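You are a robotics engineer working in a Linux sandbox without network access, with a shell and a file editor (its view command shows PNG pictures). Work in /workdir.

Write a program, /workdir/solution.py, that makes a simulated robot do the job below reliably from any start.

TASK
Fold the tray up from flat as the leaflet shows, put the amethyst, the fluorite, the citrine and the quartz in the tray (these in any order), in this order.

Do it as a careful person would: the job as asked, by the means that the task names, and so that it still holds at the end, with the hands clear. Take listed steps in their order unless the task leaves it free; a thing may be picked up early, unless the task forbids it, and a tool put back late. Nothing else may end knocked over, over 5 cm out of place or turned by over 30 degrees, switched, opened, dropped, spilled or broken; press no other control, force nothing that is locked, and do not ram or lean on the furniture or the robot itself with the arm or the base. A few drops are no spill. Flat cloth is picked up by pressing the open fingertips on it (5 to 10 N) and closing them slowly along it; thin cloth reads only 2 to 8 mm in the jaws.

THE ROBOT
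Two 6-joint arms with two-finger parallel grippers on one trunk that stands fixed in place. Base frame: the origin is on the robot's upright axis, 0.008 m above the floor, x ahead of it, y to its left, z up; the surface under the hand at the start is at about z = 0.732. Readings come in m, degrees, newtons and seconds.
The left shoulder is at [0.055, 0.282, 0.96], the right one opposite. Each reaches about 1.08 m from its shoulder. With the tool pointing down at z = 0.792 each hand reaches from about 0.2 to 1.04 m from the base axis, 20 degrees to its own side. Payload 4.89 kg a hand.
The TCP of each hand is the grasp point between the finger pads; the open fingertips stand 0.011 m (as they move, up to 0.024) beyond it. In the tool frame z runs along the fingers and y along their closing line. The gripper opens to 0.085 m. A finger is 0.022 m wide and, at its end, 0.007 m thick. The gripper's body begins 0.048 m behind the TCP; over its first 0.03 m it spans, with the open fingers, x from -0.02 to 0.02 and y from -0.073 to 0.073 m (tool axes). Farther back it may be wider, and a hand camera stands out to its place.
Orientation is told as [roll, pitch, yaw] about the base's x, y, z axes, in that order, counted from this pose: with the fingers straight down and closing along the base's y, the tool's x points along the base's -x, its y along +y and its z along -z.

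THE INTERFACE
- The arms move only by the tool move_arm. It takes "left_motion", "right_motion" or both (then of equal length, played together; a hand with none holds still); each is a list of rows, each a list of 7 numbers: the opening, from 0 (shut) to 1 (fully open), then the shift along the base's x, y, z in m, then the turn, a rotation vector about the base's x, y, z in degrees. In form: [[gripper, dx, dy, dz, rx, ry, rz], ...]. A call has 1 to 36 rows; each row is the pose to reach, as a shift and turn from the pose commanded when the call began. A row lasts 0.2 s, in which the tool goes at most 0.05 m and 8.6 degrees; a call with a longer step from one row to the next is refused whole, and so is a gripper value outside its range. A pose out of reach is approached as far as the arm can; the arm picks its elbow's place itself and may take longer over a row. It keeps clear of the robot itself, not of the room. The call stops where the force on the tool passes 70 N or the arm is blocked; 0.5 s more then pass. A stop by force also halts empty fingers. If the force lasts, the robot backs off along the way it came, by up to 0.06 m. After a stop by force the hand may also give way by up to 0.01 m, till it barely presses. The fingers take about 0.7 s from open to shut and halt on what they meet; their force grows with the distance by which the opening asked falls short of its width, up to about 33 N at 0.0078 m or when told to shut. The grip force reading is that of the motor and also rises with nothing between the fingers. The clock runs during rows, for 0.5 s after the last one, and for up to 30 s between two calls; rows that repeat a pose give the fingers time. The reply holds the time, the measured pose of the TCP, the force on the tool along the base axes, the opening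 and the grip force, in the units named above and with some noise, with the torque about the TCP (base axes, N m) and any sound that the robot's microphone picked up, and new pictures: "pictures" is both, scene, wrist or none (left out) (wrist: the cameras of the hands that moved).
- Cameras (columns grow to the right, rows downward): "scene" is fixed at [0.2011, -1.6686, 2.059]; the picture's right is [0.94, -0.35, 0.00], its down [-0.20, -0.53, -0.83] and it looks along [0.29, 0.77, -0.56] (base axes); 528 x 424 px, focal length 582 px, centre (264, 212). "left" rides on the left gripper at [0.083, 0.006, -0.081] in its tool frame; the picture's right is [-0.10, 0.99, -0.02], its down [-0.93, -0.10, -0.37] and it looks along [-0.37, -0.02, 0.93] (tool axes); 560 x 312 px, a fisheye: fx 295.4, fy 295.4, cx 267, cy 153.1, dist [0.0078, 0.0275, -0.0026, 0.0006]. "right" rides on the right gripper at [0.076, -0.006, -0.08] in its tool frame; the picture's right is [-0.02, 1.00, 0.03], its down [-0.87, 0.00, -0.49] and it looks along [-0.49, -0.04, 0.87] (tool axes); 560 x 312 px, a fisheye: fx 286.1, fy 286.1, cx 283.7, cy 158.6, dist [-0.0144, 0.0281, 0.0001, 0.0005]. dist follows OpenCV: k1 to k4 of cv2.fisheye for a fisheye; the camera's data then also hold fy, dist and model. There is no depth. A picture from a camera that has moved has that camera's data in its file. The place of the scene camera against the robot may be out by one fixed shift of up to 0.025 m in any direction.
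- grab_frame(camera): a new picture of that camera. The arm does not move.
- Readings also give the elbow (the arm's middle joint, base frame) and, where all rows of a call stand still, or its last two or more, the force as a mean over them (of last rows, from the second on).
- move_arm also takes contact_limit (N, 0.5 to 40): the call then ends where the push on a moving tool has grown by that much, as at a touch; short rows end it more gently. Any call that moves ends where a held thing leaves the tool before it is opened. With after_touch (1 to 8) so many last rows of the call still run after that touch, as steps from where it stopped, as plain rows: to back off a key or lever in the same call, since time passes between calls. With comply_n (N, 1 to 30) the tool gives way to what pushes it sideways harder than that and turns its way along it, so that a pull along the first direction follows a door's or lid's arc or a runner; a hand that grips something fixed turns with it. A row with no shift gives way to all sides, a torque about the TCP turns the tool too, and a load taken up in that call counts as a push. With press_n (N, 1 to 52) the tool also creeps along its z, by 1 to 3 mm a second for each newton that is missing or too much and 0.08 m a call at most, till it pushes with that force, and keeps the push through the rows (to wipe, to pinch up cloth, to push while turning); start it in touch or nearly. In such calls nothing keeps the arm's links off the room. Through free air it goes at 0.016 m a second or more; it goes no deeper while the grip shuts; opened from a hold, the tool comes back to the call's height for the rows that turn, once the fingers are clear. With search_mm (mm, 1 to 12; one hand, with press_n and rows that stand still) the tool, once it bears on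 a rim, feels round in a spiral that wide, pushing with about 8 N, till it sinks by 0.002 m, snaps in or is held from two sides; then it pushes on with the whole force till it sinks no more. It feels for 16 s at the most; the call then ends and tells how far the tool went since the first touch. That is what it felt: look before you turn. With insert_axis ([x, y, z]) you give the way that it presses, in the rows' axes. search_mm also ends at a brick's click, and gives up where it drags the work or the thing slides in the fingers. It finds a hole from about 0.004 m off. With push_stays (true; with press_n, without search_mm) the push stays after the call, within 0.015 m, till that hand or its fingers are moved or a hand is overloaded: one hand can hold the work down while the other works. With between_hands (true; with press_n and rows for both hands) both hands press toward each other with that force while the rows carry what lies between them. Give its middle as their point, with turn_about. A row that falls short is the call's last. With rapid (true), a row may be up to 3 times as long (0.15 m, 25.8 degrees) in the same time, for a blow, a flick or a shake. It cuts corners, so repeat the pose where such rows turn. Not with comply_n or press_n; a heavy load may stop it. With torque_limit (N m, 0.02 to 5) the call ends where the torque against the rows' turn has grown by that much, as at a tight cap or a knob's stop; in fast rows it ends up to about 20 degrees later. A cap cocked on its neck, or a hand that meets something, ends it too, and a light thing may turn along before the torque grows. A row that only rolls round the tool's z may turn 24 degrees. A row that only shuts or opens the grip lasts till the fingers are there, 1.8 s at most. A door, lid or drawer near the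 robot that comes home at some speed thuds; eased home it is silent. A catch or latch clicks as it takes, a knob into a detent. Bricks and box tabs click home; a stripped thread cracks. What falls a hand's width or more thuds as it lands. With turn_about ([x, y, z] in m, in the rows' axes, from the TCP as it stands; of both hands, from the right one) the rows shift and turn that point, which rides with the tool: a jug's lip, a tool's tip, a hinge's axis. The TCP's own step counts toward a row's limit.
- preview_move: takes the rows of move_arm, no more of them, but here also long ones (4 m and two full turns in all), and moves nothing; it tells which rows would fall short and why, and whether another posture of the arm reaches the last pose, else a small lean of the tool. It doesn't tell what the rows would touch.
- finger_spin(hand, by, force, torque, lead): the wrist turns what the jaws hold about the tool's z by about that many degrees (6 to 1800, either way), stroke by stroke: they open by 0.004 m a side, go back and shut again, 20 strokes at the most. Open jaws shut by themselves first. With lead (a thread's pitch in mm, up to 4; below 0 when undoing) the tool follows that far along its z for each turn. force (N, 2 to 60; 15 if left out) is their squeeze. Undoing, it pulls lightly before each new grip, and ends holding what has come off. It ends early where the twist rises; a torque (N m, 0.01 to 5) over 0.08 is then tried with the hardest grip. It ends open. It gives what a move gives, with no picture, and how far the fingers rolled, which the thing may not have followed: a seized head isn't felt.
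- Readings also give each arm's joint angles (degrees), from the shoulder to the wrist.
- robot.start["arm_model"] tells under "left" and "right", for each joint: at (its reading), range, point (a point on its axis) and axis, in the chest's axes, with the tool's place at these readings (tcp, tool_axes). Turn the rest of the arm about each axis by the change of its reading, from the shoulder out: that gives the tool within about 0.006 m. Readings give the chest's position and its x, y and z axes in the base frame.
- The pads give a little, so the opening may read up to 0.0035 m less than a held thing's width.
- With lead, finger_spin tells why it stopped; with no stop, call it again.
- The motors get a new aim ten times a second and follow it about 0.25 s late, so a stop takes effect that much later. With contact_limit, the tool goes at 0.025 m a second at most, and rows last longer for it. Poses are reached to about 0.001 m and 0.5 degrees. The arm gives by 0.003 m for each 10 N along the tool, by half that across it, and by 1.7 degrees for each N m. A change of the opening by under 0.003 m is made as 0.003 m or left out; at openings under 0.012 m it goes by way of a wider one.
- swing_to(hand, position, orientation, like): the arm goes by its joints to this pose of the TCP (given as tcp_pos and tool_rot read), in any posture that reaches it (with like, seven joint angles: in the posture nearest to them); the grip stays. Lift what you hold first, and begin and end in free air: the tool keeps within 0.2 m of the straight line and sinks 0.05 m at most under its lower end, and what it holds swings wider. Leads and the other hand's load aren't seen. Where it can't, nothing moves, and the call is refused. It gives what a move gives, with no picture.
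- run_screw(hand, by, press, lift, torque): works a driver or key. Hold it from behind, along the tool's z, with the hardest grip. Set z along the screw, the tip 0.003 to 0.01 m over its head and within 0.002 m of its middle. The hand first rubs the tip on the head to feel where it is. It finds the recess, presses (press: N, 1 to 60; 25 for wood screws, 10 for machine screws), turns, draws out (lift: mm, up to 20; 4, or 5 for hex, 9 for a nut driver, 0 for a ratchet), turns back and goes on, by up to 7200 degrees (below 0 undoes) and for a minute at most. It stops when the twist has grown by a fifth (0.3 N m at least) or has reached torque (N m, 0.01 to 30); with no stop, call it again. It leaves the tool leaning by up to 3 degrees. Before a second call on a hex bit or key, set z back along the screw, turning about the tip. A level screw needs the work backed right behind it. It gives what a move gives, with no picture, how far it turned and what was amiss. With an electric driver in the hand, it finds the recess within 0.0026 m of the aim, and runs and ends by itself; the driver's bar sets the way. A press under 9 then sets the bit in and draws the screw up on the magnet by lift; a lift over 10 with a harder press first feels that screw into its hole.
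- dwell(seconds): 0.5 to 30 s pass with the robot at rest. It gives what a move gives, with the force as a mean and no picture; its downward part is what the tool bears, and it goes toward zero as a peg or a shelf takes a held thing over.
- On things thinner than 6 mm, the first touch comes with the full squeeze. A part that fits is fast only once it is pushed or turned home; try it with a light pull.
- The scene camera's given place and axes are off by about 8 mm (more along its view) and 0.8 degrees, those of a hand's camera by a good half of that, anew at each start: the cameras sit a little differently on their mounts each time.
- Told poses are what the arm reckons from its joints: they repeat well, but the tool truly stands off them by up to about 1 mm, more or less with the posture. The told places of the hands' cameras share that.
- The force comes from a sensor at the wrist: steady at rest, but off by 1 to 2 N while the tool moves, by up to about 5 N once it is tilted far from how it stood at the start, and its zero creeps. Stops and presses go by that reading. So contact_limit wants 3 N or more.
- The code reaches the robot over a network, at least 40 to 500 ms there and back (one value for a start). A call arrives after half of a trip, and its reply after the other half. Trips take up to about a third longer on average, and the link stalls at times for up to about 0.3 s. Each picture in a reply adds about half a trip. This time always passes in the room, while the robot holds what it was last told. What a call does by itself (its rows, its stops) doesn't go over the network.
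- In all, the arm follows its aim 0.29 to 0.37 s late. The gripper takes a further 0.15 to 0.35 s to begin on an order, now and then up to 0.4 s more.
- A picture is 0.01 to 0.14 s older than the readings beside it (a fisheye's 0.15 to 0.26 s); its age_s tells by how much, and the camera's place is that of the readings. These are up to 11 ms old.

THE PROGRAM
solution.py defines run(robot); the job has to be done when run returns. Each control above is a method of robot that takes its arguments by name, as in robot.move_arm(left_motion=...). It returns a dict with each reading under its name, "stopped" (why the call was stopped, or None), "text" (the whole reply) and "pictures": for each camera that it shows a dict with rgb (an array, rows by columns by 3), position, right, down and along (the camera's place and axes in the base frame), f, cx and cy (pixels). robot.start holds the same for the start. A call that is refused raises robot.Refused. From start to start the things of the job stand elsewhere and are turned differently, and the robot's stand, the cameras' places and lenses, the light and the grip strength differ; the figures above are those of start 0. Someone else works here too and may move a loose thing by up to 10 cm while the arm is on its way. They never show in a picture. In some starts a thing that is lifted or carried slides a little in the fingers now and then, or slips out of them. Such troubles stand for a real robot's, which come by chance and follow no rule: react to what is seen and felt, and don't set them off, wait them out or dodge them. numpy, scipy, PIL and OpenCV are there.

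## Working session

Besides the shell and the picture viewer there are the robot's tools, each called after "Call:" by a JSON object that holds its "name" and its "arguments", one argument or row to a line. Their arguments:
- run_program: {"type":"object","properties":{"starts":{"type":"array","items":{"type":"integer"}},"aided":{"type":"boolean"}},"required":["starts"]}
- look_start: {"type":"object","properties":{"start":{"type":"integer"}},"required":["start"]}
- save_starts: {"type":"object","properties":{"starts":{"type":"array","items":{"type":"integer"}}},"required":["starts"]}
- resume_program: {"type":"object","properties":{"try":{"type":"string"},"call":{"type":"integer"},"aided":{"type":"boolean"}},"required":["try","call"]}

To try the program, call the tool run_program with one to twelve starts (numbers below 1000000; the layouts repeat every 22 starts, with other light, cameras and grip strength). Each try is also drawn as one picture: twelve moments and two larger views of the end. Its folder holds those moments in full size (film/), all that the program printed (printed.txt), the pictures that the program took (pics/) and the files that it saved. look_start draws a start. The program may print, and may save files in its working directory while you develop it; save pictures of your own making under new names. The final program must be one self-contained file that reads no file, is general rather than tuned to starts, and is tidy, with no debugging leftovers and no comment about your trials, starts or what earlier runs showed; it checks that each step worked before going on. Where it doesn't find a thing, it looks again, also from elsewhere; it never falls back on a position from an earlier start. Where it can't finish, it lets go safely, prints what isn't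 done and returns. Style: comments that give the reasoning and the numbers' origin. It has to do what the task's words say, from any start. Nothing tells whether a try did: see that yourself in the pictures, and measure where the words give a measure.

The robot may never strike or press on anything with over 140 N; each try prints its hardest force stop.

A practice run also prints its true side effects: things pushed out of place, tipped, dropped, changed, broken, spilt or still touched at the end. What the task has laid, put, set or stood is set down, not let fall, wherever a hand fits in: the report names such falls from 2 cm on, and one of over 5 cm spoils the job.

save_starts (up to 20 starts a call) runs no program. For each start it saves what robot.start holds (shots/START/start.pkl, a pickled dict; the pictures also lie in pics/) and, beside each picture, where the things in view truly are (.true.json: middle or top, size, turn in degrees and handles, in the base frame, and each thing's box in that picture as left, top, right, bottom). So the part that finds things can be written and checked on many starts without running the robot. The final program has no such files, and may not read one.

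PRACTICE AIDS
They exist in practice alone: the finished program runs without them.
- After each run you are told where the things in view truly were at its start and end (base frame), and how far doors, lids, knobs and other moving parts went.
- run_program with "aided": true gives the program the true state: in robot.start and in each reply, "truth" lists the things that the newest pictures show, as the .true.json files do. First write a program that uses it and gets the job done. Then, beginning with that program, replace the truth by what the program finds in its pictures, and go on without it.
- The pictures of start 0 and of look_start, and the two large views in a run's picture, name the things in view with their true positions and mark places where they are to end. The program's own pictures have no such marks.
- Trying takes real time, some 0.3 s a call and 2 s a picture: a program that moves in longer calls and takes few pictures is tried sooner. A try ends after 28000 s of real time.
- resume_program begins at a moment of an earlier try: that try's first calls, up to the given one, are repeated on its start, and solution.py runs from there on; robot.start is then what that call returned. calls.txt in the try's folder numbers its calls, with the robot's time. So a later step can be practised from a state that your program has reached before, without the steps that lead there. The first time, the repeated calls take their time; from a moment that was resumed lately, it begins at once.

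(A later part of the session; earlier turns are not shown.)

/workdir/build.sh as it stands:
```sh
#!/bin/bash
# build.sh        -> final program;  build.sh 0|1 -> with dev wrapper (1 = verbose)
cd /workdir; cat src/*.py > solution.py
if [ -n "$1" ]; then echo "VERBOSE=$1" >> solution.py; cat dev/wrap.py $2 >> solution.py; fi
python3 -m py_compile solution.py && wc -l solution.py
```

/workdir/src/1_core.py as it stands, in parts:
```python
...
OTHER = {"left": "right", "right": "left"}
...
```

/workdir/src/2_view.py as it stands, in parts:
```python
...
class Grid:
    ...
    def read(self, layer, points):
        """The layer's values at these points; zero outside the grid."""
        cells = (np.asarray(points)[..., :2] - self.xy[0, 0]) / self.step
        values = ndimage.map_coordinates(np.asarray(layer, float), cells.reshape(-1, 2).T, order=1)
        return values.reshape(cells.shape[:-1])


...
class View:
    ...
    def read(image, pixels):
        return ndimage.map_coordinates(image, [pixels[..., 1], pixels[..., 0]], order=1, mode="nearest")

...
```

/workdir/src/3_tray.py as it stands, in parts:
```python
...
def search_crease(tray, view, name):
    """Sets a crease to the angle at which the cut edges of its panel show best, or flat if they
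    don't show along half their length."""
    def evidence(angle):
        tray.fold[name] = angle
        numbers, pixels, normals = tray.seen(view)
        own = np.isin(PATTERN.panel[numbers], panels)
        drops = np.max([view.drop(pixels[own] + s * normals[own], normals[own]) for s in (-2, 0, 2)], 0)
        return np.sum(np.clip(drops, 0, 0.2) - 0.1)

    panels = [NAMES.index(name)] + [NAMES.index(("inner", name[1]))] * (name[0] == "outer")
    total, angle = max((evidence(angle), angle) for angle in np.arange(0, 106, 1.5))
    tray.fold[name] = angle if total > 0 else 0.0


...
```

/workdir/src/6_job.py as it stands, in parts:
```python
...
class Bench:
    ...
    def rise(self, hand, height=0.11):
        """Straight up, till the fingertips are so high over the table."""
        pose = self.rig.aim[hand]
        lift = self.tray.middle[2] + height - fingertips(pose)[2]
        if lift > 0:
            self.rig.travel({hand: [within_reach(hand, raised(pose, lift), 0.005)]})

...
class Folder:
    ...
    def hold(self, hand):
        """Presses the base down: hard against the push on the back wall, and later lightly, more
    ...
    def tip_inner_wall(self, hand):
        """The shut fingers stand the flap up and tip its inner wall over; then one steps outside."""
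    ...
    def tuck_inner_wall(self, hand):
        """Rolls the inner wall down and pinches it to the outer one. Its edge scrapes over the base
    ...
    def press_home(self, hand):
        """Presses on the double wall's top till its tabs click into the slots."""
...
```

```bash
cd /workdir && sed -n '261,$p' src/6_job.py; cat dev/wrap.py
```

```text
            self.holder = hand
            if self.inspect(OTHER[hand]):
                off = self.tray.local(self.rig.tip(hand)) - (SIDE[hand] * u, 0, CARD)
                if np.linalg.norm(off) > 0.01 or self.rig.force(hand)[2] < force / 2:
                    self.release()
        raise GiveUp("the tray can't be held down")

    def release(self):
        if self.holder:
            self.bench.rise(self.holder)
            self.holder = None

    def push(self, hand, poses, speed, **options):
        stopped = self.rig.go(hand, poses, speed=speed, **options)
        if stopped:
            raise GiveUp("a folding stroke was stopped (%s)" % stopped)

    def bend_wall(self, hand):
        """Bends the overhanging long wall up and over; any farther would bend its ears back."""
        pose_at = partial(wall_pose, self.tray, hand)
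        self.bench.hop(hand, raised(pose_at(-15, 0.07), 0.1), pose_at(-15, 0.07))
        self.push(hand, [pose_at(angle) for angle in range(-36, 155, 10)], 0.035)
        self.rig.dwell(15)
        self.push(hand, [pose_at(angle) for angle in range(130, 50, -15)], 0.1)

    def turn_round(self):
        """No finger gets under a wall that lies on the table, so the other one is brought to the edge."""
        self.release()
        self.bench.shift_by_wall(self.site.moved(self.site.middle, self.site.yaw + 180))
        self.bench.settle_tray(self.site)

    def turn_ear(self, side, hand):
        pose_at = partial(ear_pose, self.tray, hand, side)
        outside = finger(self.tray, hand, 0.13, side * 0.125, 0.013, pose_at(0).R)
        self.bench.hop(hand, raised(outside, 0.07), outside)
        self.push(hand, [pose_at(angle) for angle in range(-10, 171, 10)], 0.05, rest=2)
        self.push(hand, [pose_at(angle) for angle in range(155, 60, -15)], 0.1)

    def square_walls(self, hand):
        """Bending the ears splays the long walls by some degrees; the end walls need them square."""
        for side in (-1, 1):
            outside, square = (finger(self.tray, hand, 0.07, side * (WALL_V + FINGER + gap), 0.035,
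                                      leaning(self.tray, hand, 22)) for gap in (0.026, -0.002))
            self.bench.hop(hand, raised(outside, 0.05), outside)
            self.push(hand, [square, square, square, outside], 0.04)
            self.bench.rise(hand, 0.085)

    def lift_flap(self, hand):
        pose_at = partial(flap_pose, self.tray, hand)
        self.bench.hop(hand, raised(pose_at(-9, 0.085), 0.1), pose_at(-9, 0.085))
        self.push(hand, [pose_at(angle) for angle in range(-9, 85, 9)], 0.07, rest=2)
        self.push(hand, [pose_at(angle) for angle in (70, 55, 40, 30)] + [pose_at(30, 0.1)], 0.1)

    def lock_end(self, hand):
        self.hold(OTHER[hand])
        self.tip_inner_wall(hand)
        self.tuck_inner_wall(hand)
        if not self.press_home(hand):
            raise GiveUp("the tabs of an end wall didn't go into their slots")
        for name in ("outer", "top", "inner"):
            self.tray.fold[name, SIDE[hand]] = 90.0
        self.inspect(hand)

    def tip_inner_wall(self, hand):
        """The shut fingers stand the flap up and tip its inner wall over; then one steps outside."""
        at = partial(inner_tip, self.tray, hand)
        self.bench.hop(hand, at(FLAP_END + 0.026, 0.1, 45), under_flap(self.tray, hand))
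        self.push(hand, [at(*on_inner_wall(angle, angle - 85, 0.006), np.interp(angle, (20, 90), (45, 35)))
                         for angle in range(20, 91, 10)], 0.06)
        self.push(hand, [at(*on_inner_wall(91, tipped), np.interp(tipped, (0, 75), (35, 17)))
                         for tipped in range(15, 76, 10)], 0.03)
        self.rig.dwell(10)
        self.push(hand, [at(*on_inner_wall(84, 73), 17, width) for width in np.linspace(0, 0.05, 13)], 0.02, rest=2)

    def tuck_inner_wall(self, hand):
        """Rolls the inner wall down and pinches it to the outer one. Its edge scrapes over the base
        on the way, so the pinch goes for that edge, where it has the most leverage."""
        def at(u, z=0.008):
            return inner_tip(self.tray, hand, u, z, 0, END_U + 0.001 - u)

        for tipped in range(90, 151, 20):
            self.push(hand, [astride(self.tray, hand, tipped - 9), astride(self.tray, hand, tipped)], 0.02, rest=1)
        self.push(hand, [at(0.074, 0.021)], 0.02, rest=2)
        self.push(hand, [at(0.068)], 0.02, rest=2)
        for u in np.linspace(0.074, 0.094, 6):
            self.push(hand, [at(u)], 0.02, rest=2)
        middle = self.tray.at(SIDE[hand] * (END_U - 0.0035), 0, 0.008)
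        for width in (0.0, 0.03):
            self.push(hand, [tip_at(middle, leaning(self.tray, hand), width)], 0.02, rest=4)
        self.bench.rise(hand, 0.075)

    def press_home(self, hand):
        """Presses on the double wall's top till its tabs click into the slots."""
        rig, clicks = self.rig, self.rig.clicks
        pose = finger(self.tray, hand, END_U - 0.0035, 0, WALL + CARD + 0.006, leaning(self.tray, hand))
        rig.travel({hand: [raised(pose, 0.02)] * 4 + [pose]})
        for force in (8, 20):
            rig.go(hand, [rig.aim[hand]], rest=7, press_n=force, push_stays=True)
        self.bench.rise(hand)
        return rig.clicks > clicks


Grip = namedtuple("Grip", "hand pose fits_tray")


class Mover:
    """Takes the minerals by their blocks and sets them down, aside or in the tray."""

    def __init__(self, bench):
        self.bench, self.rig = bench, bench.rig
        self.missing = list(MINERALS)

    def examine(self, hand, point):
        """Looks at a mineral from two sides. Returns its block and name, or None if it isn't there."""
        views = []
        for yaw in (-25, 25):
            for tilt in range(0, 45, 3):
                R = turn(np.cross(point - shoulder(hand), Z), tilt) @ turn(Z, yaw) @ TOOL_DOWN
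                if spare_reach(hand, tip_at(point + 0.06 * Z, R)) > 0.015:
                    break
            self.bench.hop(hand, tip_at(point - R @ (0.02, 0, 0.11), R, 0.075))
            views.append(self.rig.look(hand))
            views[-1].clear *= ~self.bench.tray.silhouette(views[-1])
        block = find_block(views, point)
        return block and (block, name_mineral(views[-1], block, self.missing))

    def choose_grip(self, hand, block):
        """Best is upright, across the narrow side and clear of the neighbours. To reach far, the
        hand tilts about the closing line, which keeps both pads flat on the block."""
        options = []
        for quarter in range(4):
            yaw, width = wrap(block.yaw + 90 * quarter, 360), block.size * BLOCK[1 - quarter % 2]
            for tilt in sorted(range(-44, 45, 4), key=abs):
                R = turn(Z, yaw) @ turn(Y, tilt) @ TOOL_DOWN
                pose = tip_at(block.foot + Z * (0.003 + FINGER * abs(sin(tilt))), R, width)
                if spare_reach(hand, raised(pose, 0.03)) > 0.012:
                    points = body(hand, pose._replace(width=width + 0.02))
                    heights = points[:, 2] - block.foot[2]
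                    gap = min(gaps[heights < top - 0.003].min(initial=0.01)
                              for gaps, top in self.bench.obstacles(points))
                    fits_tray = quarter % 2 == 0 and abs(tilt) <= 12
                    cost = abs(tilt) + (yaw / 30) ** 2 + 30 * (not fits_tray) - 1500 * gap - 5000 * min(heights.min() + 0.003, 0)
                    options.append((cost, Grip(hand, pose, fits_tray)))
                    break
        if not options:
            raise GiveUp("a mineral lies out of reach")
        return min(options, key=lambda option: option[0])[1]

    def holding(self, hand):
        return self.rig.measured(hand).width > 0.034  # the jaws were sent to 0.028

    def take(self, grip):
        rig, (hand, pose, _) = self.rig, grip
        wide = pose._replace(width=pose.width + 0.02)
        self.bench.hop(hand, raised(wide, 0.06))
        if not rig.go(hand, [raised(wide, 0.04), wide], speed=0.025, contact_limit=6):
            rig.go(hand, [pose._replace(width=width) for width in np.linspace(wide.width, 0.028, 6)], rest=3)
            if self.holding(hand) and not rig.go(hand, [raised(rig.aim[hand], 0.018)], speed=0.04, rest=1, laden=True):
                return self.holding(hand)
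        return False

    def carry(self, grip, block, foot, yaw):
        """Carries the block low to where its foot shall be, with the jaws turned to this yaw, and
        lowers it till it stands."""
        rig, (hand, pose, _) = self.rig, grip
        R = turn(Z, yaw - np.degrees(np.arctan2(-pose.R[0, 1], pose.R[1, 1])))
        goal = Pose(foot + R @ (pose.p - block.foot), R @ pose.R, rig.aim[hand].width)
        above = raised(goal, WALL + 0.015 if self.bench.tray.gap(foot) == 0 else 0.018)
        if rig.go(hand, self.bench.arch(hand, above, laden=True), speed=0.15, rest=1, laden=True) or not self.holding(hand):
            return False
        rig.go(hand, [raised(goal, 0.006)], speed=0.025, contact_limit=4) or \
            rig.go(hand, [raised(goal, -0.004)], speed=0.008, contact_limit=3)
        return self.holding(hand)

    def let_go(self, hand):
        """Opens just enough to be free, as the tray's walls are near, and goes straight up."""
        pose = self.rig.aim[hand]
        self.rig.go(hand, [pose._replace(width=max(pose.width, self.rig.measured(hand).width + 0.008))], rest=3)
        self.rig.go(hand, [within_reach(hand, raised(self.rig.aim[hand], 0.05), 0.005)], speed=0.06)
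        self.bench.rise(hand)

    def free_spot(self, hand, near, route):
        """The nearest place with room round it, in easy reach and clear of the work on the tray."""
        table = self.bench.table
        spots = table.grid.at(table.z)[::4, ::4].reshape(-1, 3)
        gaps = [table.room_at(spots) - 0.13, table.grid.read(table.margin, spots) - 0.05,
                0.87 - np.linalg.norm((spots - shoulder(hand))[:, :2], axis=1),  # upright, it reaches 0.92
                (work_gap(route, spots) - 0.085) if route else (self.bench.tray.gap(spots) - 0.1)]
        gaps += [np.linalg.norm(spots - mineral, axis=1) - 0.115 for mineral in table.minerals]
        return spots[np.argmin(np.linalg.norm(spots - near, axis=1) - 20 * np.minimum(gaps, 0).sum(0))]

    def move(self, mineral, slot=None, route=None):
        """Moves a mineral to this place (u, v) in the tray. Without one, or if it can't be gripped so
        that the fingers fit in, sets it down on a free spot. Tells whether all went as expected."""
        bench, hand = self.bench, self.bench.free_hand(mineral)
        if slot:
            bench.find_tray(hand)
        seen = self.examine(hand, mineral)
        if not seen:
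            return False
        block, name = seen
        bench.table.minerals = [other for other in bench.table.minerals if np.linalg.norm(other - mineral) > 0.03]
        grip = self.choose_grip(hand, block)
        into_tray = slot and grip.fits_tray
        foot = bench.tray.at(*slot, CARD) if into_tray else self.free_spot(hand, mineral, route)
        done = self.take(grip) and self.carry(grip, block, foot, bench.tray.yaw - 90 if into_tray else 0)
        self.let_go(hand)
        if done and into_tray:
            self.missing.remove(name)
            self.slots.remove(slot)
        elif done:
            bench.table.minerals.append(foot)
        return done

    def clear_the_way(self):
        """Plans where to fold, and sets aside the minerals that lie there or on the way."""
        bench = self.bench
        for attempt in range(8):
            route = plan_route(bench.tray, bench.table)
            blocking = [mineral for mineral in bench.table.minerals if in_the_way(route, mineral)]
            if not blocking:
                return route
            all(self.move(mineral, route=route) for mineral in blocking)
            bench.look_round(attempt)
        raise GiveUp("there is no room to fold the tray")

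    def fill(self):
        # Two by two, with room for a finger on either side of each block.
        self.slots = [(u, v) for v in (-0.032, 0.032) for u in (0.037, -0.037)]
        bench = self.bench
        for attempt in range(20):
            if not self.missing:
                return
            if bench.table.minerals:
                mineral = min(bench.table.minerals, key=lambda point: (point[1] < 0, bench.tray.gap(point)))
                slot = min(self.slots, key=lambda uv: -uv[0] * mineral[1])
                if self.move(mineral, slot):
                    continue
            bench.look_round(attempt)
        raise GiveUp("not all minerals could be found and carried")


def run(robot):
    bench = Bench(robot)
    mover = Mover(bench)
    folded = False
    try:
        bench.calibrate()
        route = mover.clear_the_way()
        squared, site = route[-2:]
        bench.settle_tray(squared, within=0.025)
        bench.settle_tray(site)
        Folder(bench, site).fold()
        folded = True
        bench.settle_tray(site.moved(site.middle + (FILL_INSIDE - FOLD_INSIDE) * bench.table.inward, site.yaw))
        mover.fill()
    except (GiveUp, robot.Refused) as reason:
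        print("Stopped: %s. Not done: %s." % (reason, ", ".join(["folding the tray"] * (not folded) + mover.missing)))
    bench.withdraw()


# ======== dev wrapper (not part of the final program)
import pickle, time, traceback, builtins, io, zlib
_run=run; _log=open('log.txt','w'); T={}; N=[0]; OLD={}; REC=[]; B=[None]
def L(*a): builtins.print(f'#{N[0]}',*a,file=_log); _log.flush()
AB={('wall',1):'fw',('wall',-1):'bw'}
for e,c in ((1,'l'),(-1,'r')): AB.update({('outer',e):c+'ow',('top',e):c+'wt',('inner',e):c+'iw',('ear',e,1):c+'fe',('ear',e,-1):c+'be'})
def note(r):
    t=r.get('truth') or []
    if isinstance(t,dict): t=t.get('things',t)
    for x in t: T[x['name']]=x
def changes():
    now={''.join(w[0] for w in n.split()[1:]):round(t['now']) for n,t in sorted(T.items()) if 'now' in t}
    for n in ('tray',*MINERALS):
        if n in T: t=T[n]; now[n[:4]]=(*(round(c*1000) for c in t['centre']),round(t['yaw']),t['tilt'])
    ch={k:v for k,v in now.items() if np.max(np.abs(np.subtract(v,OLD.get(k,0))))>1}
    OLD.update(ch); return ' '.join(f'{k}={v}'.replace(', ',',') for k,v in ch.items())
class Spy:
    def __init__(s,robot): s.r=robot; note(robot.start)
    def __getattr__(s,k):
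        f=getattr(s.r,k)
        if k not in ('move_arm','grab_frame','dwell','swing_to'): return f
        def g(**kw):
            r=f(**kw); N[0]+=1; note(r)
            if k!='grab_frame':
                extra=[l for l in r['text'].split('\n') if l and not l.startswith(('left_','right_','chest','clock')) and 'joints allow' not in l and 'changed by as much' not in l]
                if extra: L('   >>',' / '.join(extra)[:230])
            return r
        return g
def pack(views): return [(dict(v.picture,rgb=cv2.imencode('.png',np.asarray(v.picture['rgb'],np.uint8))[1]),v.hand,v.mount.copy(),v.poses) for v in views]
_vi=View.__init__
def vi(s,picture,hand,mount,poses): _vi(s,picture,hand,mount,poses); s.poses={h:tuple(p) for h,p in poses.items()}
View.__init__=vi
def hook(cls,name,after=None,before=None):
    f=getattr(cls,name) if cls else globals()[name]
    def g(*a,**k):
        b=before(*a,**k) if before else None
        r=f(*a,**k)
        rig=B[0].rig; F=' '.join(h[0].upper()+','.join(f'{x:.0f}' for x in rig.force(h))+f"/{rig.last[h+'_grip_width']*1e3:.0f}" for h in HANDS)
        L(f"t{rig.last['clock']:.0f}",name,after(r,*a,**k) if after else (r if isinstance(r,(bool,np.bool_)) else ''),F,'|',changes()); return r
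    setattr(cls,name,g) if cls else globals().__setitem__(name,g)
def traystate(t): return (t.middle.copy(),t.yaw,t.scale,dict(t.fold))
def terr(t):
    if 'tray' not in T: return f'at {t.middle.round(3)} {t.yaw:.1f}'
    return 'err '+','.join(f'{x:.1f}' for x in (t.middle+Z*CARD/2-T['tray']['centre'])*1e3)+f";{wrap(t.yaw-T['tray']['yaw'],180):.1f}"
def rec(kind,views,**k): REC.append(dict(kind=kind,n=N[0],views=pack(views),tray=traystate(B[0].tray),truth=dict(T),**k))
hook(None,'fit_tray',lambda r,t,*a,**k:f"{np.round(r,2)} {terr(t)} "+' '.join(f'{AB[n]}~{v:.0f}' for n,v in t.fold.items() if n in k.get('folds',())))
hook(None,'search_crease',lambda r,t,v,n,*a:f'{AB[n]}~{t.fold[n]:.0f}',lambda t,v,n,*a:rec('crease',[v],name=n))
hook(None,'search_tray')
hook(None,'find_block',lambda r,*a:r and f'{r.foot.round(3)} {r.yaw} {r.size:.2f}',lambda v,near:rec('block',v,near=near))
hook(None,'name_mineral',lambda r,*a:r)
hook(None,'plan_route',lambda r,*a:f'{r[-1].middle.round(3)} {r[-1].yaw}')
hook(Table,'sort_out',lambda r,t,*a:str([tuple(m[:2].round(3).tolist()) for m in t.minerals]),lambda t,v,*a:rec('table',v))
_tt=Bench.track_tray
def tt(s,views,*a,**k): rec('track',views); return _tt(s,views,*a,**k)
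Bench.track_tray=tt
_bi=Bench.__init__
def bi(s,robot): _bi(s,robot); B[0]=s
Bench.__init__=bi
def tipq(h): return '('+','.join(f'{x:.0f}' for x in B[0].tray.local(B[0].rig.tip(h))*1e3)+')'
hook(Bench,'slide_blank'); hook(Bench,'shift_by_wall'); hook(Bench,'touch',lambda r,s,h,*a:tipq(h))
for n in ('bend_wall','turn_ear','square_walls','lift_flap','tip_inner_wall','tuck_inner_wall','press_home'): hook(Folder,n)
if VERBOSE: hook(Folder,'push',lambda r,s,h,*a,**k:tipq(h))
hook(Mover,'choose_grip',lambda r,*a:f"{r.hand} {Rotation.from_matrix(r.pose.R@TOOL_DOWN).as_euler('ZYX',degrees=True).round()} {r.fits_tray}")
for n in ('take','let_go','move'): hook(Mover,n)
hook(Mover,'carry',lambda r,s,g,*a:f'{r} {tipq(g.hand)}')
def run(robot):
    try: _run(Spy(robot))
    except Exception: L(traceback.format_exc()); raise
    finally: pickle.dump(REC,open('rec.pkl','wb'))
```

```bash
cd /workdir && ./build.sh 1 && cat last.sh && ls runs | tail -5
```

```text
1433 solution.py
ls -d /workdir/runs/*/ | sort -V | tail -${1:-1}
026_start110
027_start110
028_start110
029_start110
030_start110
```

Call:
{"name": "run_program", "arguments": {
  "starts": [110],
  "aided": true
}}

```text
start 110: the program ran to its end; ended at 397 s after 162 calls; force stops 0; side effects: mn tray hangs over the edge; picture: runs/031_start110/film.png
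truly, at the start (base frame, m): tray middle [0.842, 0.044, 0.733], turned -106.0 degrees; amethyst middle [0.997, 0.379, 0.753], turned 118.0 degrees; tray inside top [0.846, 0.042, 0.735], turned -106.0 degrees; fluorite middle [0.695, 0.186, 0.754], turned 96.0 degrees; citrine middle [0.824, -0.307, 0.754], turned 114.0 degrees; quartz middle [0.724, -0.272, 0.752], turned 90.0 degrees; tray right inner wall middle [0.791, -0.131, 0.733], turned to 0.0 degrees (shut 90.0, open 0.0); tray right wall top middle [0.799, -0.105, 0.733], turned to 0.0 degrees (shut 90.0, open 0.0); tray right front ear middle [0.718, -0.056, 0.733], turned to 0.0 degrees (shut 90.0, open 0.0); tray right outer wall middle [0.807, -0.079, 0.733], turned to 0.0 degrees (shut 90.0, open 0.0); mounted finch middle [0.915, -0.512, 0.809], turned -148.0 degrees; tray left front ear middle [0.79, 0.194, 0.733], turned to 0.0 degrees (shut 90.0, open 0.0); tray right back ear middle [0.894, -0.107, 0.733], turned to 0.0 degrees (shut 90.0, open 0.0); tray front wall middle [0.752, 0.069, 0.733], turned to 0.0 degrees (shut 90.0, open 0.0)
truly, at the end (base frame, m): tray middle [0.626, 0.02, 0.733], turned 90.0 degrees; amethyst middle [0.997, 0.379, 0.753], turned 118.0 degrees; tray inside top [0.622, 0.02, 0.735], turned 90.0 degrees; fluorite middle [0.748, 0.349, 0.754], turned 180.0 degrees; citrine middle [0.824, -0.307, 0.754], turned 114.0 degrees; quartz middle [0.724, -0.272, 0.752], turned 90.0 degrees; tray right inner wall middle [0.626, 0.202, 0.734], turned to -0.0 degrees (shut 90.0, open 0.0)
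truly, parts that move: tray right inner wall turns from 90 (shut) to 0 (open) degrees: 0 at the start, 0 to 0 on the way, -0 at the end; tray right wall top turns from 90 (shut) to 0 (open) degrees: 0 at the start, 0 to 0 on the way, -0 at the end; tray right front ear turns from 90 (shut) to 0 (open) degrees: 0 at the start, -23.2 to 164 on the way, 85.8 at the end; tray right outer wall turns from 90 (shut) to 0 (open) degrees: 0 at the start, 0 to 0.1 on the way, 0 at the end; tray left front ear turns from 90 (shut) to 0 (open) degrees: 0 at the start, -23.2 to 0 on the way, -9.9 at the end; tray right back ear turns from 90 (shut) to 0 (open) degrees: 0 at the start, -23.2 to 167.2 on the way, 87.1 at the end; tray front wall turns from 90 (shut) to 0 (open) degrees: 0 at the start, 0 to 144.3 on the way, 81.7 at the end; tray left outer wall turns from 90 (shut) to 0 (open) degrees: 0 at the start, 0 to 0.1 on the way, 0 at the end
Stopped: a crease of the tray (ear) doesn't stay folded. Not done: folding the tray, amethyst, fluorite, citrine, quartz.
```

```bash
cd /workdir && sed -n '/slide/,$p' $(./last.sh)/log.txt | cut -c1-200
```

```text
#57 t116 slide_blank  L-0,0,-0/85 R0,-0,0/0 | tray=(676,46,733,-106,0)
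#59 t118 fit_tray [1.] err -1.1,-0.5,-0.0;-0.0  L-0,0,-0/0 R0,-0,-0/0 | 
#64    >> stopped in row 3 (left hand): the held thing left the tool; the commanded pose is now the measured one
#65 t132 slide_blank  L-1,0,-0/85 R0,0,-0/0 | tray=(671,48,734,-92,0)
#67 t137 fit_tray [1.] err -1.8,-1.2,-1.0;-0.1  L-0,0,-0/0 R-0,0,-0/0 | 
#69 t139 fit_tray [1.] err -1.4,-0.4,-1.0;-0.1  L1,0,-0/0 R0,-0,-0/0 | 
#74 t151 slide_blank  L-1,0,-0/85 R-0,0,-0/0 | tray=(628,25,733,-92,0)
#76 t154 fit_tray [1.] err -2.0,-0.6,-0.0;0.3  L-0,0,-0/0 R0,0,-0/0 | 
#79 t160 fit_tray [0.99] err -1.2,-0.8,-0.0;0.4  L0,1,-0/0 R-0,0,1/0 | 
#83 t169 fit_tray [0.92] err -1.1,-0.4,-0.0;0.4  L-0,1,-0/0 R-10,-2,42/0 | 
#85 t179 push (9,49,20) L-11,3,9/0 R-7,-0,41/0 | fw=141 lfe=-12 rfe=-12
#87 t197 push (9,99,23) L1,1,-1/0 R-5,-0,41/0 | fw=86 lfe=-10 rfe=-10 tray=(630,25,733,-92,0)
#87 t197 bend_wall  L1,1,-1/0 R-5,-0,41/0 | 
#90 t201 search_crease fw~90 L-1,1,-1/0 R-3,-0,40/0 | 
#90 t201 fit_tray [0.96] err -1.1,-0.4,-0.0;0.1 fw~86 lfe~-9 rfe~-5 L-1,1,-1/0 R-3,-0,40/0 | 
#100 t234 shift_by_wall  L-1,1,0/30 R0,0,0/0 | tray=(623,21,733,90,0)
#102 t238 fit_tray [1.] err -0.6,-0.4,-0.0;0.2 bw~85 lbe~-10 rbe~-10 L-0,1,-1/0 R-0,0,0/0 | 
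#105 t245 fit_tray [0.99] err -0.6,-0.6,-0.0;0.2 bw~86 lbe~-9 rbe~-10 L0,0,-1/0 R-0,1,1/0 | 
#109 t253 fit_tray [0.95] err -1.5,-0.7,-0.0;0.2 bw~86 lbe~-9 rbe~-10 L-0,0,-0/0 R-10,-1,39/0 | 
#111 t264 push (9,49,20) L-12,4,10/0 R-5,2,40/0 | bw=142 lbe=-13 rbe=-13 tray=(625,21,733,90,0)
#113 t281 push (9,99,22) L1,1,-1/0 R-4,2,41/0 | bw=86 lbe=-10 rbe=-10
#113 t281 bend_wall  L1,1,-1/0 R-4,2,41/0 | 
#116 t286 search_crease fw~90 L-1,1,-1/0 R-4,1,40/0 | 
#116 t286 fit_tray [0.96] err -1.5,-0.6,-0.0;-0.2 fw~86 lfe~-9 rfe~-5 bw~85 lbe~-9 rbe~-10 L-1,1,-1/0 R-4,1,40/0 | 
#118 t294 push (65,49,13) L0,1,-0/0 R-4,2,40/0 | bw=81 rbe=167
#119 t296 push (127,39,13) L-0,0,-1/0 R-4,2,40/0 | rbe=87
#119 t296 turn_ear  L-0,0,-1/0 R-4,2,40/0 | 
#122 t300 search_crease lfe~87 L-0,0,-1/0 R-4,1,40/0 | 
#122 t300 fit_tray [0.89] err -1.5,-0.6,-0.0;-0.1 fw~81 lfe~88 rfe~3 bw~85 lbe~-9 rbe~-10 L-0,0,-1/0 R-4,1,40/0 | 
#124 t309 push (65,-48,13) L-1,1,-1/0 R-3,1,40/0 | fw=82 rfe=164
#125 t311 push (127,-39,13) L-0,1,-1/0 R-3,1,40/0 | rfe=86
#125 t311 turn_ear  L-0,1,-1/0 R-3,1,40/0 | 
#128 t315 search_crease lbe~86 L-0,1,-1/0 R-3,1,40/0 | 
#128 t315 fit_tray [0.93] err -0.8,-0.2,-0.0;-0.0 fw~81 lfe~89 rfe~2 bw~82 lbe~87 rbe~-10 L-0,1,-1/0 R-3,1,40/0 | 
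#132 t323 fit_tray [0.92] err -0.4,0.1,-0.0;-0.1 fw~81 lfe~90 rfe~-2 bw~81 lbe~88 rbe~-11 L-0,-0,-1/0 R-1,1,1/0 | 
#136 t331 fit_tray [0.91] err -0.3,0.1,-0.0;-0.2 fw~80 lfe~90 rfe~-2 bw~82 lbe~88 rbe~-12 L-7,2,25/0 R-1,1,1/0 | 
#138 t339 push (-66,49,13) L-6,2,25/0 R0,0,1/0 | lbe=166
#139 t342 push (-127,39,13) L-6,2,24/0 R-0,1,1/0 | lbe=87
#139 t342 turn_ear  L-6,2,24/0 R-0,1,1/0 | 
#142 t346 search_crease rfe~2 L-6,2,24/0 R-1,1,0/0 | 
#142 t346 fit_tray [0.84] err 0.3,-0.2,-0.0;-0.2 fw~81 lfe~90 rfe~-2 bw~82 lbe~88 rbe~-13 L-6,2,24/0 R-1,1,0/0 | 
#144 t355 push (-65,49,14) L-5,1,24/0 R0,-0,1/0 | lbe=166
#145 t357 push (-127,39,13) L-5,2,24/0 R-0,1,0/0 | lbe=92
#145 t357 turn_ear  L-5,2,24/0 R-0,1,0/0 | 
#148 t361 search_crease rfe~2 L-5,2,24/0 R-1,0,0/0 | 
#148 t361 fit_tray [0.87] err -0.6,-0.3,-0.0;-0.2 fw~80 lfe~90 rfe~-2 bw~82 lbe~88 rbe~-13 L-5,2,24/0 R-1,0,0/0 | 
#150 t370 push (-65,49,13) L-4,1,24/0 R-0,-0,1/0 | lbe=166
#151 t372 push (-127,40,13) L-4,2,24/0 R-1,1,0/0 | lbe=94
#151 t372 turn_ear  L-4,2,24/0 R-1,1,0/0 | 
#154 t375 search_crease rfe~2 L-4,1,24/0 R-1,0,0/0 | 
#154 t375 fit_tray [0.93] err -0.5,-0.4,-0.0;-0.2 fw~80 lfe~90 rfe~-2 bw~82 lbe~88 rbe~-14 L-4,1,24/0 R-1,0,0/0 | 
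#156 t384 push (-65,48,14) L-4,1,24/0 R0,0,1/0 | lbe=166
#157 t386 push (-127,39,13) L-4,1,24/0 R-1,1,0/0 | lbe=96
#157 t386 turn_ear  L-4,1,24/0 R-1,1,0/0 | 
#160 t390 search_crease rfe~2 L-4,1,24/0 R-1,0,0/0 | 
#160 t390 fit_tray [0.92] err -0.1,-0.4,-0.0;-0.2 fw~80 lfe~90 rfe~-2 bw~82 lbe~88 rbe~-14 L-4,1,24/0 R-1,0,0/0 | 
```

View /workdir/runs/031_start110/film.png

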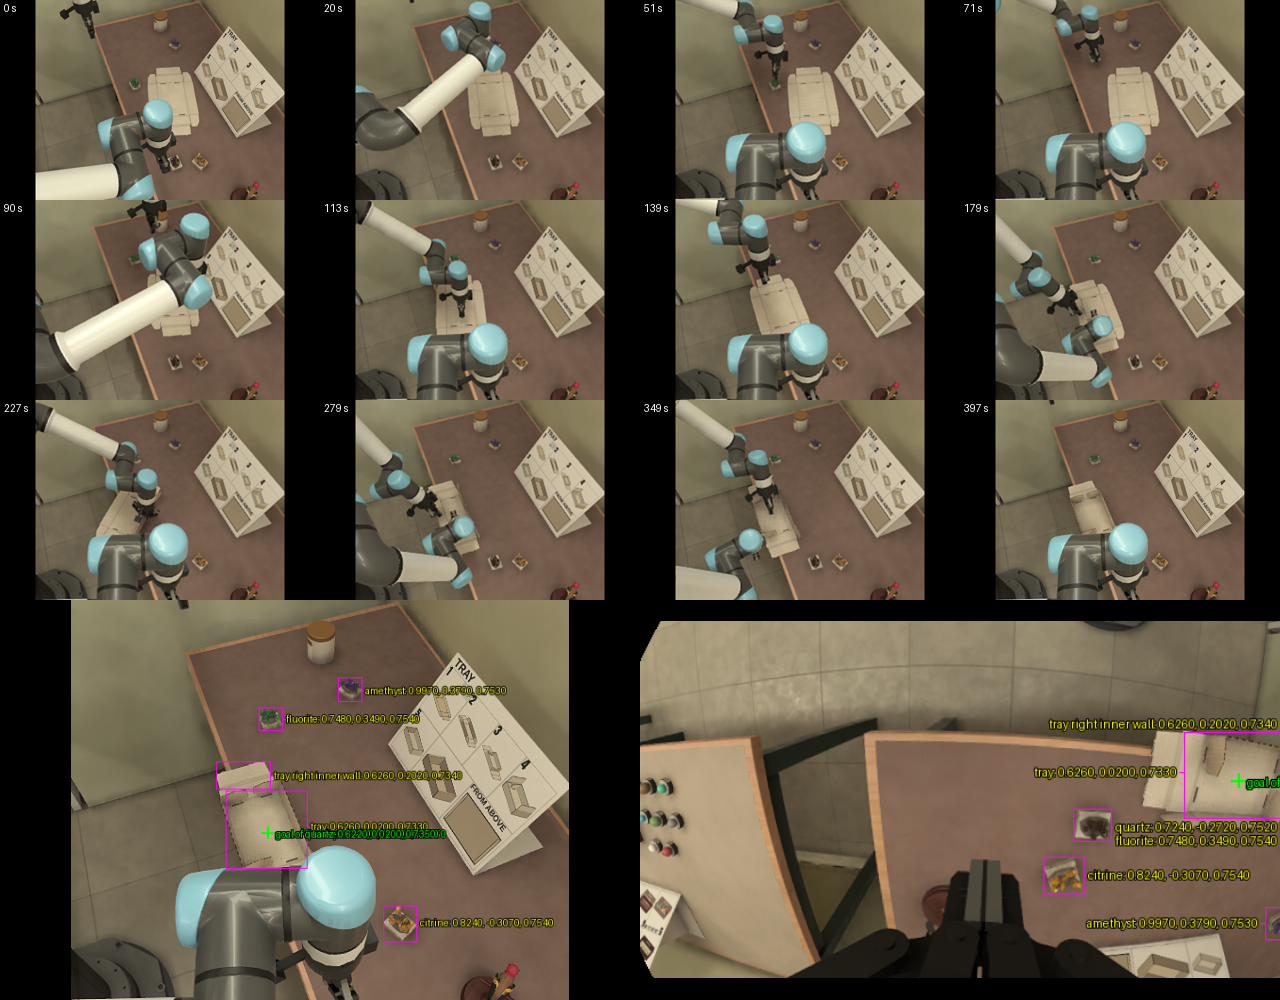

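```bash
cd /workdir && cat dev/t12.py dev/lib.py && python3 dev/t12.py 031 122 128 142 132
```

```text
from lib import *
R=loadrec(sys.argv[1]); ims=[]
for n in map(int,sys.argv[2:]):
    r=[r for r in R if r['n']==n][-1]; V,t=unpack(r)
    for v in V: ims.append(draw(v,t,1.5))
sheet(ims,2)
import glob,pickle,sys,os,time
for f in sorted(glob.glob('/workdir/src/*.py')): exec(compile(open(f).read(),f,'exec'))
np.set_printoptions(suppress=True,precision=3,linewidth=200)
sys.path.insert(0,'/workdir')
def load(run):
    d=pickle.load(open(run+'/data.pkl','rb')); mount={h:np.zeros(6) for h in HANDS}; out={}
    for k,l in d.items():
        out[k]=[]
        for v in l:
            w=View(v['pic'],v['hand'],mount[v['hand']],{h:Pose(*p) for h,p in v['poses'].items()}); w.truth=v['truth']; w.poses=v['poses']; out[k].append(w)
    return out,mount
def draw(view,tray=None,s=2,reach=0.003):
    im=cv2.resize(np.asarray(view.picture['rgb'])[...,::-1].astype(np.uint8),None,fx=s,fy=s,interpolation=cv2.INTER_CUBIC)
    c,_=cv2.findContours(cv2.resize(view.clear.astype(np.uint8),None,fx=s,fy=s),cv2.RETR_LIST,cv2.CHAIN_APPROX_NONE); cv2.drawContours(im,c,-1,(255,128,0),1)
    if tray is not None:
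        n,px,nr=tray.seen(view); good=match_edges(tray,view,reach)[3]
        for p,g in zip(px,good): cv2.circle(im,tuple(np.round(((p+.5)*s-.5)*16).astype(int)),20,(0,255,0) if g else (0,0,255),-1,cv2.LINE_AA,4)
    return im
def sheet(ims,cols,out='/workdir/tmp/m.png'):
    h=max(i.shape[0] for i in ims); w=max(i.shape[1] for i in ims); rows=-(-len(ims)//cols); S=np.zeros((rows*h,cols*w,3),np.uint8)
    for k,i in enumerate(ims): S[k//cols*h:k//cols*h+i.shape[0],k%cols*w:k%cols*w+i.shape[1]]=i
    cv2.imwrite(out,S)
RUNS=sorted(glob.glob('/workdir/runs/02[2-4]_*'),key=lambda r:int(r[-3:]))
def loadc(run):
    d,mount=load(run); m,yaw,scale,mo=pickle.load(open(run+'/cal.pkl','rb'))
    for h in HANDS: mount[h][:]=mo[h]
    tray=Tray(m[2]); tray.middle=m; tray.yaw=yaw; tray.scale=scale
    return d,tray
def loadrec(run):
    R=pickle.load(open(glob.glob(f'/workdir/runs/{run}*')[0]+'/rec.pkl','rb'))
    return R
def unpack(r):
    views=[View(dict(p,rgb=cv2.imdecode(p['rgb'],1)),h,m.copy(),{k:Pose(*q) for k,q in poses.items()}) for p,h,m,poses in r['views']]
    t=Tray(0); t.middle,t.yaw,t.scale,t.fold=copy.deepcopy(r['tray']); return views,t
```

View /workdir/tmp/m.png

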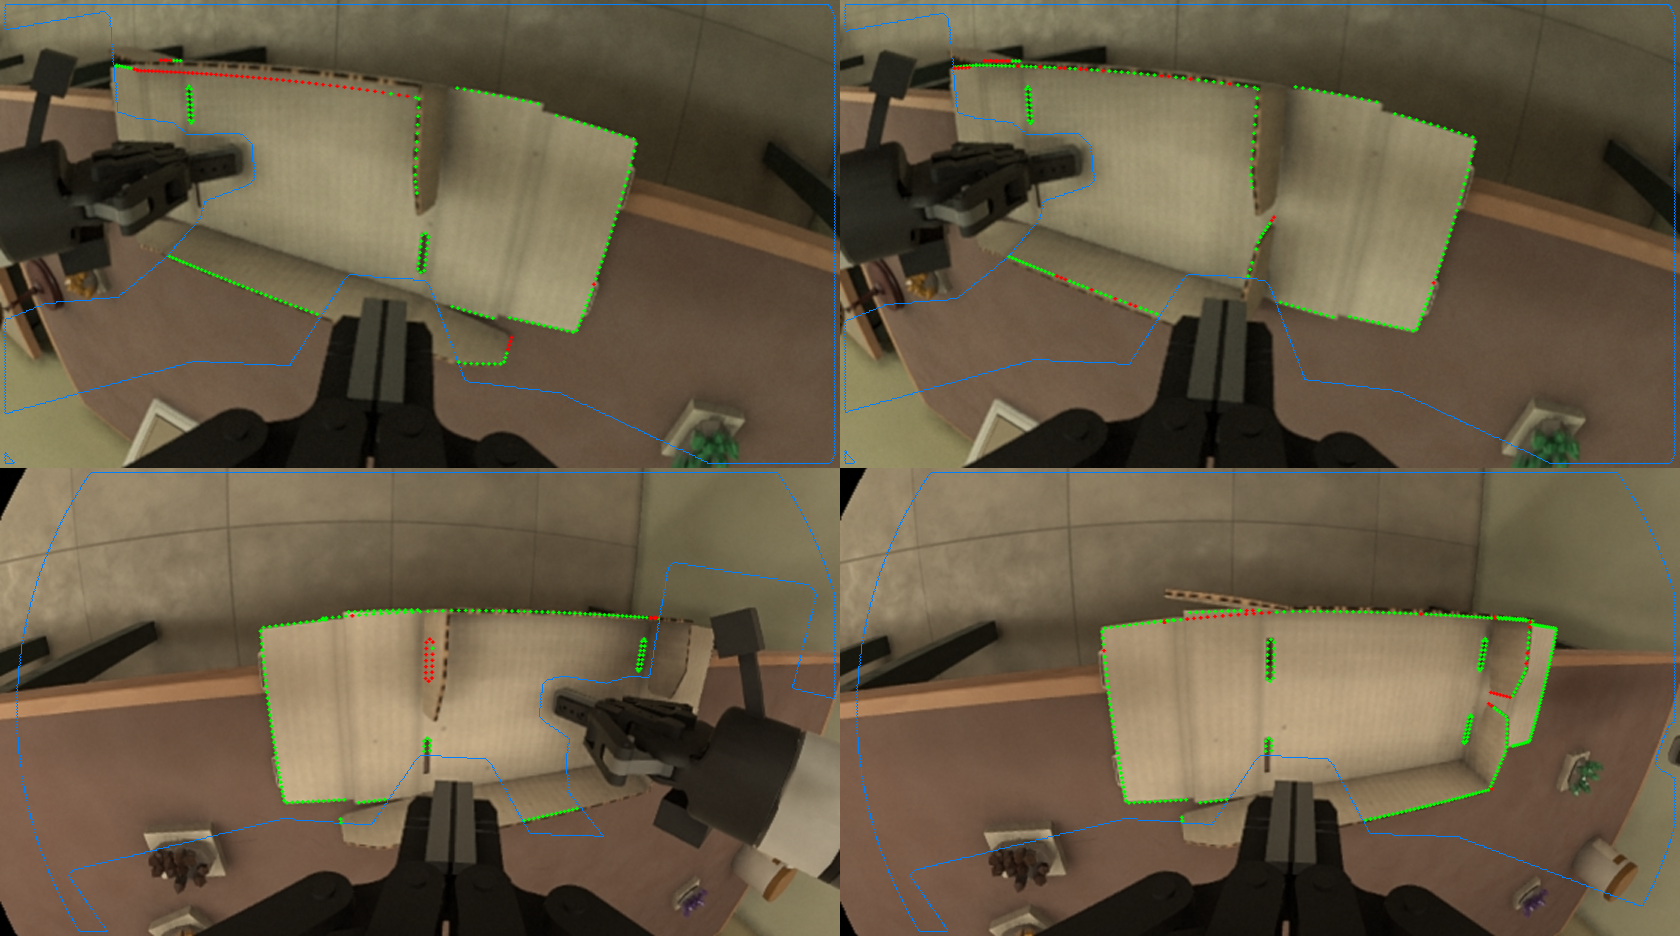

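```bash
cd /workdir && sed -i 's/for angle in np.arange(0, 106, 1.5))/for angle in np.arange(15, 106, 1.5))/' src/3_tray.py && ./build.sh 1
```

```text
1433 solution.py
```

Call:
{"name": "run_program", "arguments": {
  "starts": [110],
  "aided": true
}}

```text
start 110: the program ran to its end; ended at 499 s after 205 calls; force stops 0; side effects: mn tray hangs over the edge; picture: runs/032_start110/film.png
truly, at the start (base frame, m): tray middle [0.842, 0.044, 0.733], turned -106.0 degrees; amethyst middle [0.997, 0.379, 0.753], turned 118.0 degrees; tray inside top [0.846, 0.042, 0.735], turned -106.0 degrees; fluorite middle [0.695, 0.186, 0.754], turned 96.0 degrees; citrine middle [0.824, -0.307, 0.754], turned 114.0 degrees; quartz middle [0.724, -0.272, 0.752], turned 90.0 degrees; tray right inner wall middle [0.791, -0.131, 0.733], turned to 0.0 degrees (shut 90.0, open 0.0); tray right wall top middle [0.799, -0.105, 0.733], turned to 0.0 degrees (shut 90.0, open 0.0); tray right front ear middle [0.718, -0.056, 0.733], turned to 0.0 degrees (shut 90.0, open 0.0); tray right outer wall middle [0.807, -0.079, 0.733], turned to 0.0 degrees (shut 90.0, open 0.0); mounted finch middle [0.915, -0.512, 0.809], turned -148.0 degrees; tray left front ear middle [0.79, 0.194, 0.733], turned to 0.0 degrees (shut 90.0, open 0.0); tray right back ear middle [0.894, -0.107, 0.733], turned to 0.0 degrees (shut 90.0, open 0.0); tray front wall middle [0.752, 0.069, 0.733], turned to 0.0 degrees (shut 90.0, open 0.0)
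truly, at the end (base frame, m): tray middle [0.627, 0.021, 0.733], turned 89.0 degrees; amethyst middle [0.997, 0.379, 0.753], turned 118.0 degrees; tray inside top [0.623, 0.021, 0.735], turned 89.0 degrees; fluorite middle [0.748, 0.348, 0.754], turned 180.0 degrees; citrine middle [0.824, -0.307, 0.754], turned 114.0 degrees; quartz middle [0.724, -0.272, 0.752], turned 90.0 degrees; tray left inner wall middle [0.625, -0.144, 0.782], turned to 1.4 degrees (shut 90.0, open 0.0)
truly, parts that move: tray right inner wall turns from 90 (shut) to 0 (open) degrees: 0 at the start, 0 to 99.5 on the way, 88.9 at the end; tray right wall top turns from 90 (shut) to 0 (open) degrees: 0 at the start, 0 to 98.9 on the way, 90.3 at the end; tray right front ear turns from 90 (shut) to 0 (open) degrees: 0 at the start, -22.7 to 165.1 on the way, 89.6 at the end; tray right outer wall turns from 90 (shut) to 0 (open) degrees: 0 at the start, 0 to 90.6 on the way, 89.4 at the end; tray left front ear turns from 90 (shut) to 0 (open) degrees: 0 at the start, -22.7 to 165.2 on the way, 86.6 at the end; tray right back ear turns from 90 (shut) to 0 (open) degrees: 0 at the start, -24.9 to 168.5 on the way, 89.6 at the end; tray front wall turns from 90 (shut) to 0 (open) degrees: 0 at the start, 0 to 144.1 on the way, 87.9 at the end; tray left outer wall turns from 90 (shut) to 0 (open) degrees: 0 at the start, 0 to 78.7 on the way, 37.2 at the end
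Stopped: the tabs of an end wall didn't go into their slots. Not done: folding the tray, amethyst, fluorite, citrine, quartz.
```

```bash
cd /workdir && sed -n '/rfe~.*\n/,$p;/search_crease rfe/,$p' $(./last.sh)/log.txt | cut -c1-220
```

```text
#143 t350 search_crease rfe~86 L-6,2,24/0 R-1,0,0/0 | 
#143 t350 fit_tray [0.95] err -0.9,-0.4,-0.1;0.5 fw~81 lfe~94 rfe~89 bw~80 lbe~89 rbe~-13 L-6,2,24/0 R-1,0,0/0 | 
#145 t360 push (-65,-49,14) L-5,2,24/0 R-1,0,0/0 | lfe=165
#146 t362 push (-126,-40,13) L-5,2,24/0 R-1,1,0/0 | lfe=87
#146 t362 turn_ear  L-5,2,24/0 R-1,1,0/0 | 
#149 t366 search_crease rbe~90 L-5,2,24/0 R-1,0,0/0 | 
#149 t366 fit_tray [0.95] err -0.7,-0.2,-0.1;0.5 fw~81 lfe~94 rfe~89 bw~81 lbe~89 rbe~87 L-5,2,24/0 R-1,0,0/0 | 
#151 t372 push (-71,-106,36) L-5,2,24/0 R-1,1,0/0 | fw=86
#154 t380 push (-70,106,35) L-4,2,24/0 R-0,0,0/0 | bw=87
#155 t382 square_walls  L-4,1,24/0 R-1,0,1/0 | 
#157 t389 push (-121,63,70) L-3,1,24/0 R-2,-0,1/0 | liw=4 low=79 lwt=5
#158 t391 push (-175,107,26) L-2,1,24/0 R-2,1,1/0 | liw=1 lwt=1
#158 t391 lift_flap  L-2,1,24/0 R-2,1,1/0 | 
#161 t396 search_crease row~39 L-2,2,26/0 R-1,1,0/0 | low=37
#161 t396 fit_tray [0.98] err -0.9,1.5,-0.1;-0.1 fw~79 lfe~94 rfe~87 bw~85 row~37 rwt~1 lbe~89 rbe~87 L-2,2,26/0 R-1,1,0/0 | 
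#165 t403 fit_tray [0.85] err -1.1,-0.4,-0.1;-0.1 fw~77 lfe~90 rfe~87 bw~86 row~38 rwt~2 lbe~87 rbe~90 L-0,0,-1/0 R-0,1,0/0 | 
#169 t411 fit_tray [0.97] err -0.6,-0.3,-0.1;-0.0 fw~76 lfe~90 rfe~87 bw~86 row~38 rwt~2 lbe~87 rbe~90 L0,0,-1/0 R-7,-1,24/0 | 
#171 t419 push (121,62,70) L1,2,-3/0 R-6,-2,26/0 | riw=4 row=79 rwt=5
#172 t421 push (174,108,26) L1,2,-2/0 R-5,-2,25/0 | riw=1 rwt=1
#172 t421 lift_flap  L1,2,-2/0 R-5,-2,25/0 | 
#175 t426 search_crease low~39 L0,1,-1/0 R-5,-2,25/0 | row=38 tray=(627,21,733,89,0)
#175 t426 fit_tray [0.97] err -1.5,-0.4,-0.1;0.5 fw~77 low~38 lwt~0 lfe~89 rfe~87 bw~85 row~38 rwt~2 lbe~86 rbe~90 L0,1,-1/0 R-5,-2,25/0 | 
#177 t434 push (106,-0,86) L0,2,-1/0 R-4,-2,25/0 | rfe=89 riw=4 row=88 rwt=5
#178 t437 push (69,0,65) L0,3,2/0 R-4,-2,25/0 | rfe=91 riw=12 row=91 rwt=56
#180 t452 push (99,-0,59) L1,0,2/51 R-4,-2,25/0 | riw=8
#180 t452 tip_inner_wall  L1,0,2/51 R-4,-2,25/0 | 
#181 t454 push (91,0,48) L1,2,2/48 R-4,-1,25/0 | rwt=72
#182 t455 push (87,-0,36) L-0,2,2/45 R-4,-1,25/0 | rwt=92
#183 t457 push (88,-0,31) L-0,-1,3/36 R-3,-1,24/0 | riw=21 rwt=99
#184 t459 push (92,0,24) L1,-1,2/27 R-3,-1,25/0 | riw=47 row=89
#185 t460 push (91,-0,20) L-0,0,2/31 R-3,-1,25/0 | rbe=89 rfe=89
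#186 t462 push (88,-0,6) L1,0,1/36 R-4,-1,25/0 | rwt=97
#187 t464 push (90,0,6) L-1,-1,-1/30 R-3,-1,25/0 | riw=56
#188 t466 push (92,0,5) L-2,-2,-2/26 R-3,-1,25/0 | riw=62
#189    >> stopped in row 3 (left hand): the held thing left the tool; the commanded pose is now the measured one
#190    >> stopped in row 1 (left hand): the held thing left the tool; the commanded pose is now the measured one
#191 t470 push (95,1,6) L-0,-2,-1/23 R-3,-1,25/0 | riw=82 rwt=83
#192 t471 push (96,-0,6) L1,-4,-0/19 R-3,-1,25/0 | riw=89 rwt=79
#193    >> stopped in row 3 (left hand): the held thing left the tool; the commanded pose is now the measured one
#194 t474 push (99,-0,6) L0,0,-0/14 R-3,-1,25/0 | riw=99
#195    >> heard: click, click
#195 t476 push (101,0,6) L-0,-2,-2/10 R-3,-1,25/0 | rwt=81
#196 t477 push (101,0,6) L0,1,-1/9 R-3,-1,25/0 | 
#197 t480 push (100,-0,8) L0,0,-0/30 R-3,-1,25/0 | fw=88
#198 t482 tuck_inner_wall  L-0,1,-0/30 R-3,-0,25/0 | 
#202 t491 press_home False L-0,0,-1/0 R-3,-0,25/0 | riw=89 rwt=90
```

```bash
cd /workdir && python3 - <<'E'
import re
p='src/6_job.py'; s=open(p).read()
s=s.replace('''        self.hold(OTHER[hand])
        self.tip_inner_wall(hand)
        self.tuck_inner_wall(hand)
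        if not self.press_home(hand):
''','''        self.hold(OTHER[hand])
        clicks = self.rig.clicks
        self.tip_inner_wall(hand)
        self.tuck_inner_wall(hand)
        self.press_home(hand)
        if self.rig.clicks == clicks:
''')
s=s.replace('''        rig, clicks = self.rig, self.rig.clicks
        pose = finger''','''        rig = self.rig
        pose = finger''')
s=s.replace('''        self.bench.rise(hand)
        return rig.clicks > clicks
''','''        self.bench.rise(hand)
''')
open(p,'w').write(s)
E
./build.sh 1
```

```text
1434 solution.py
```

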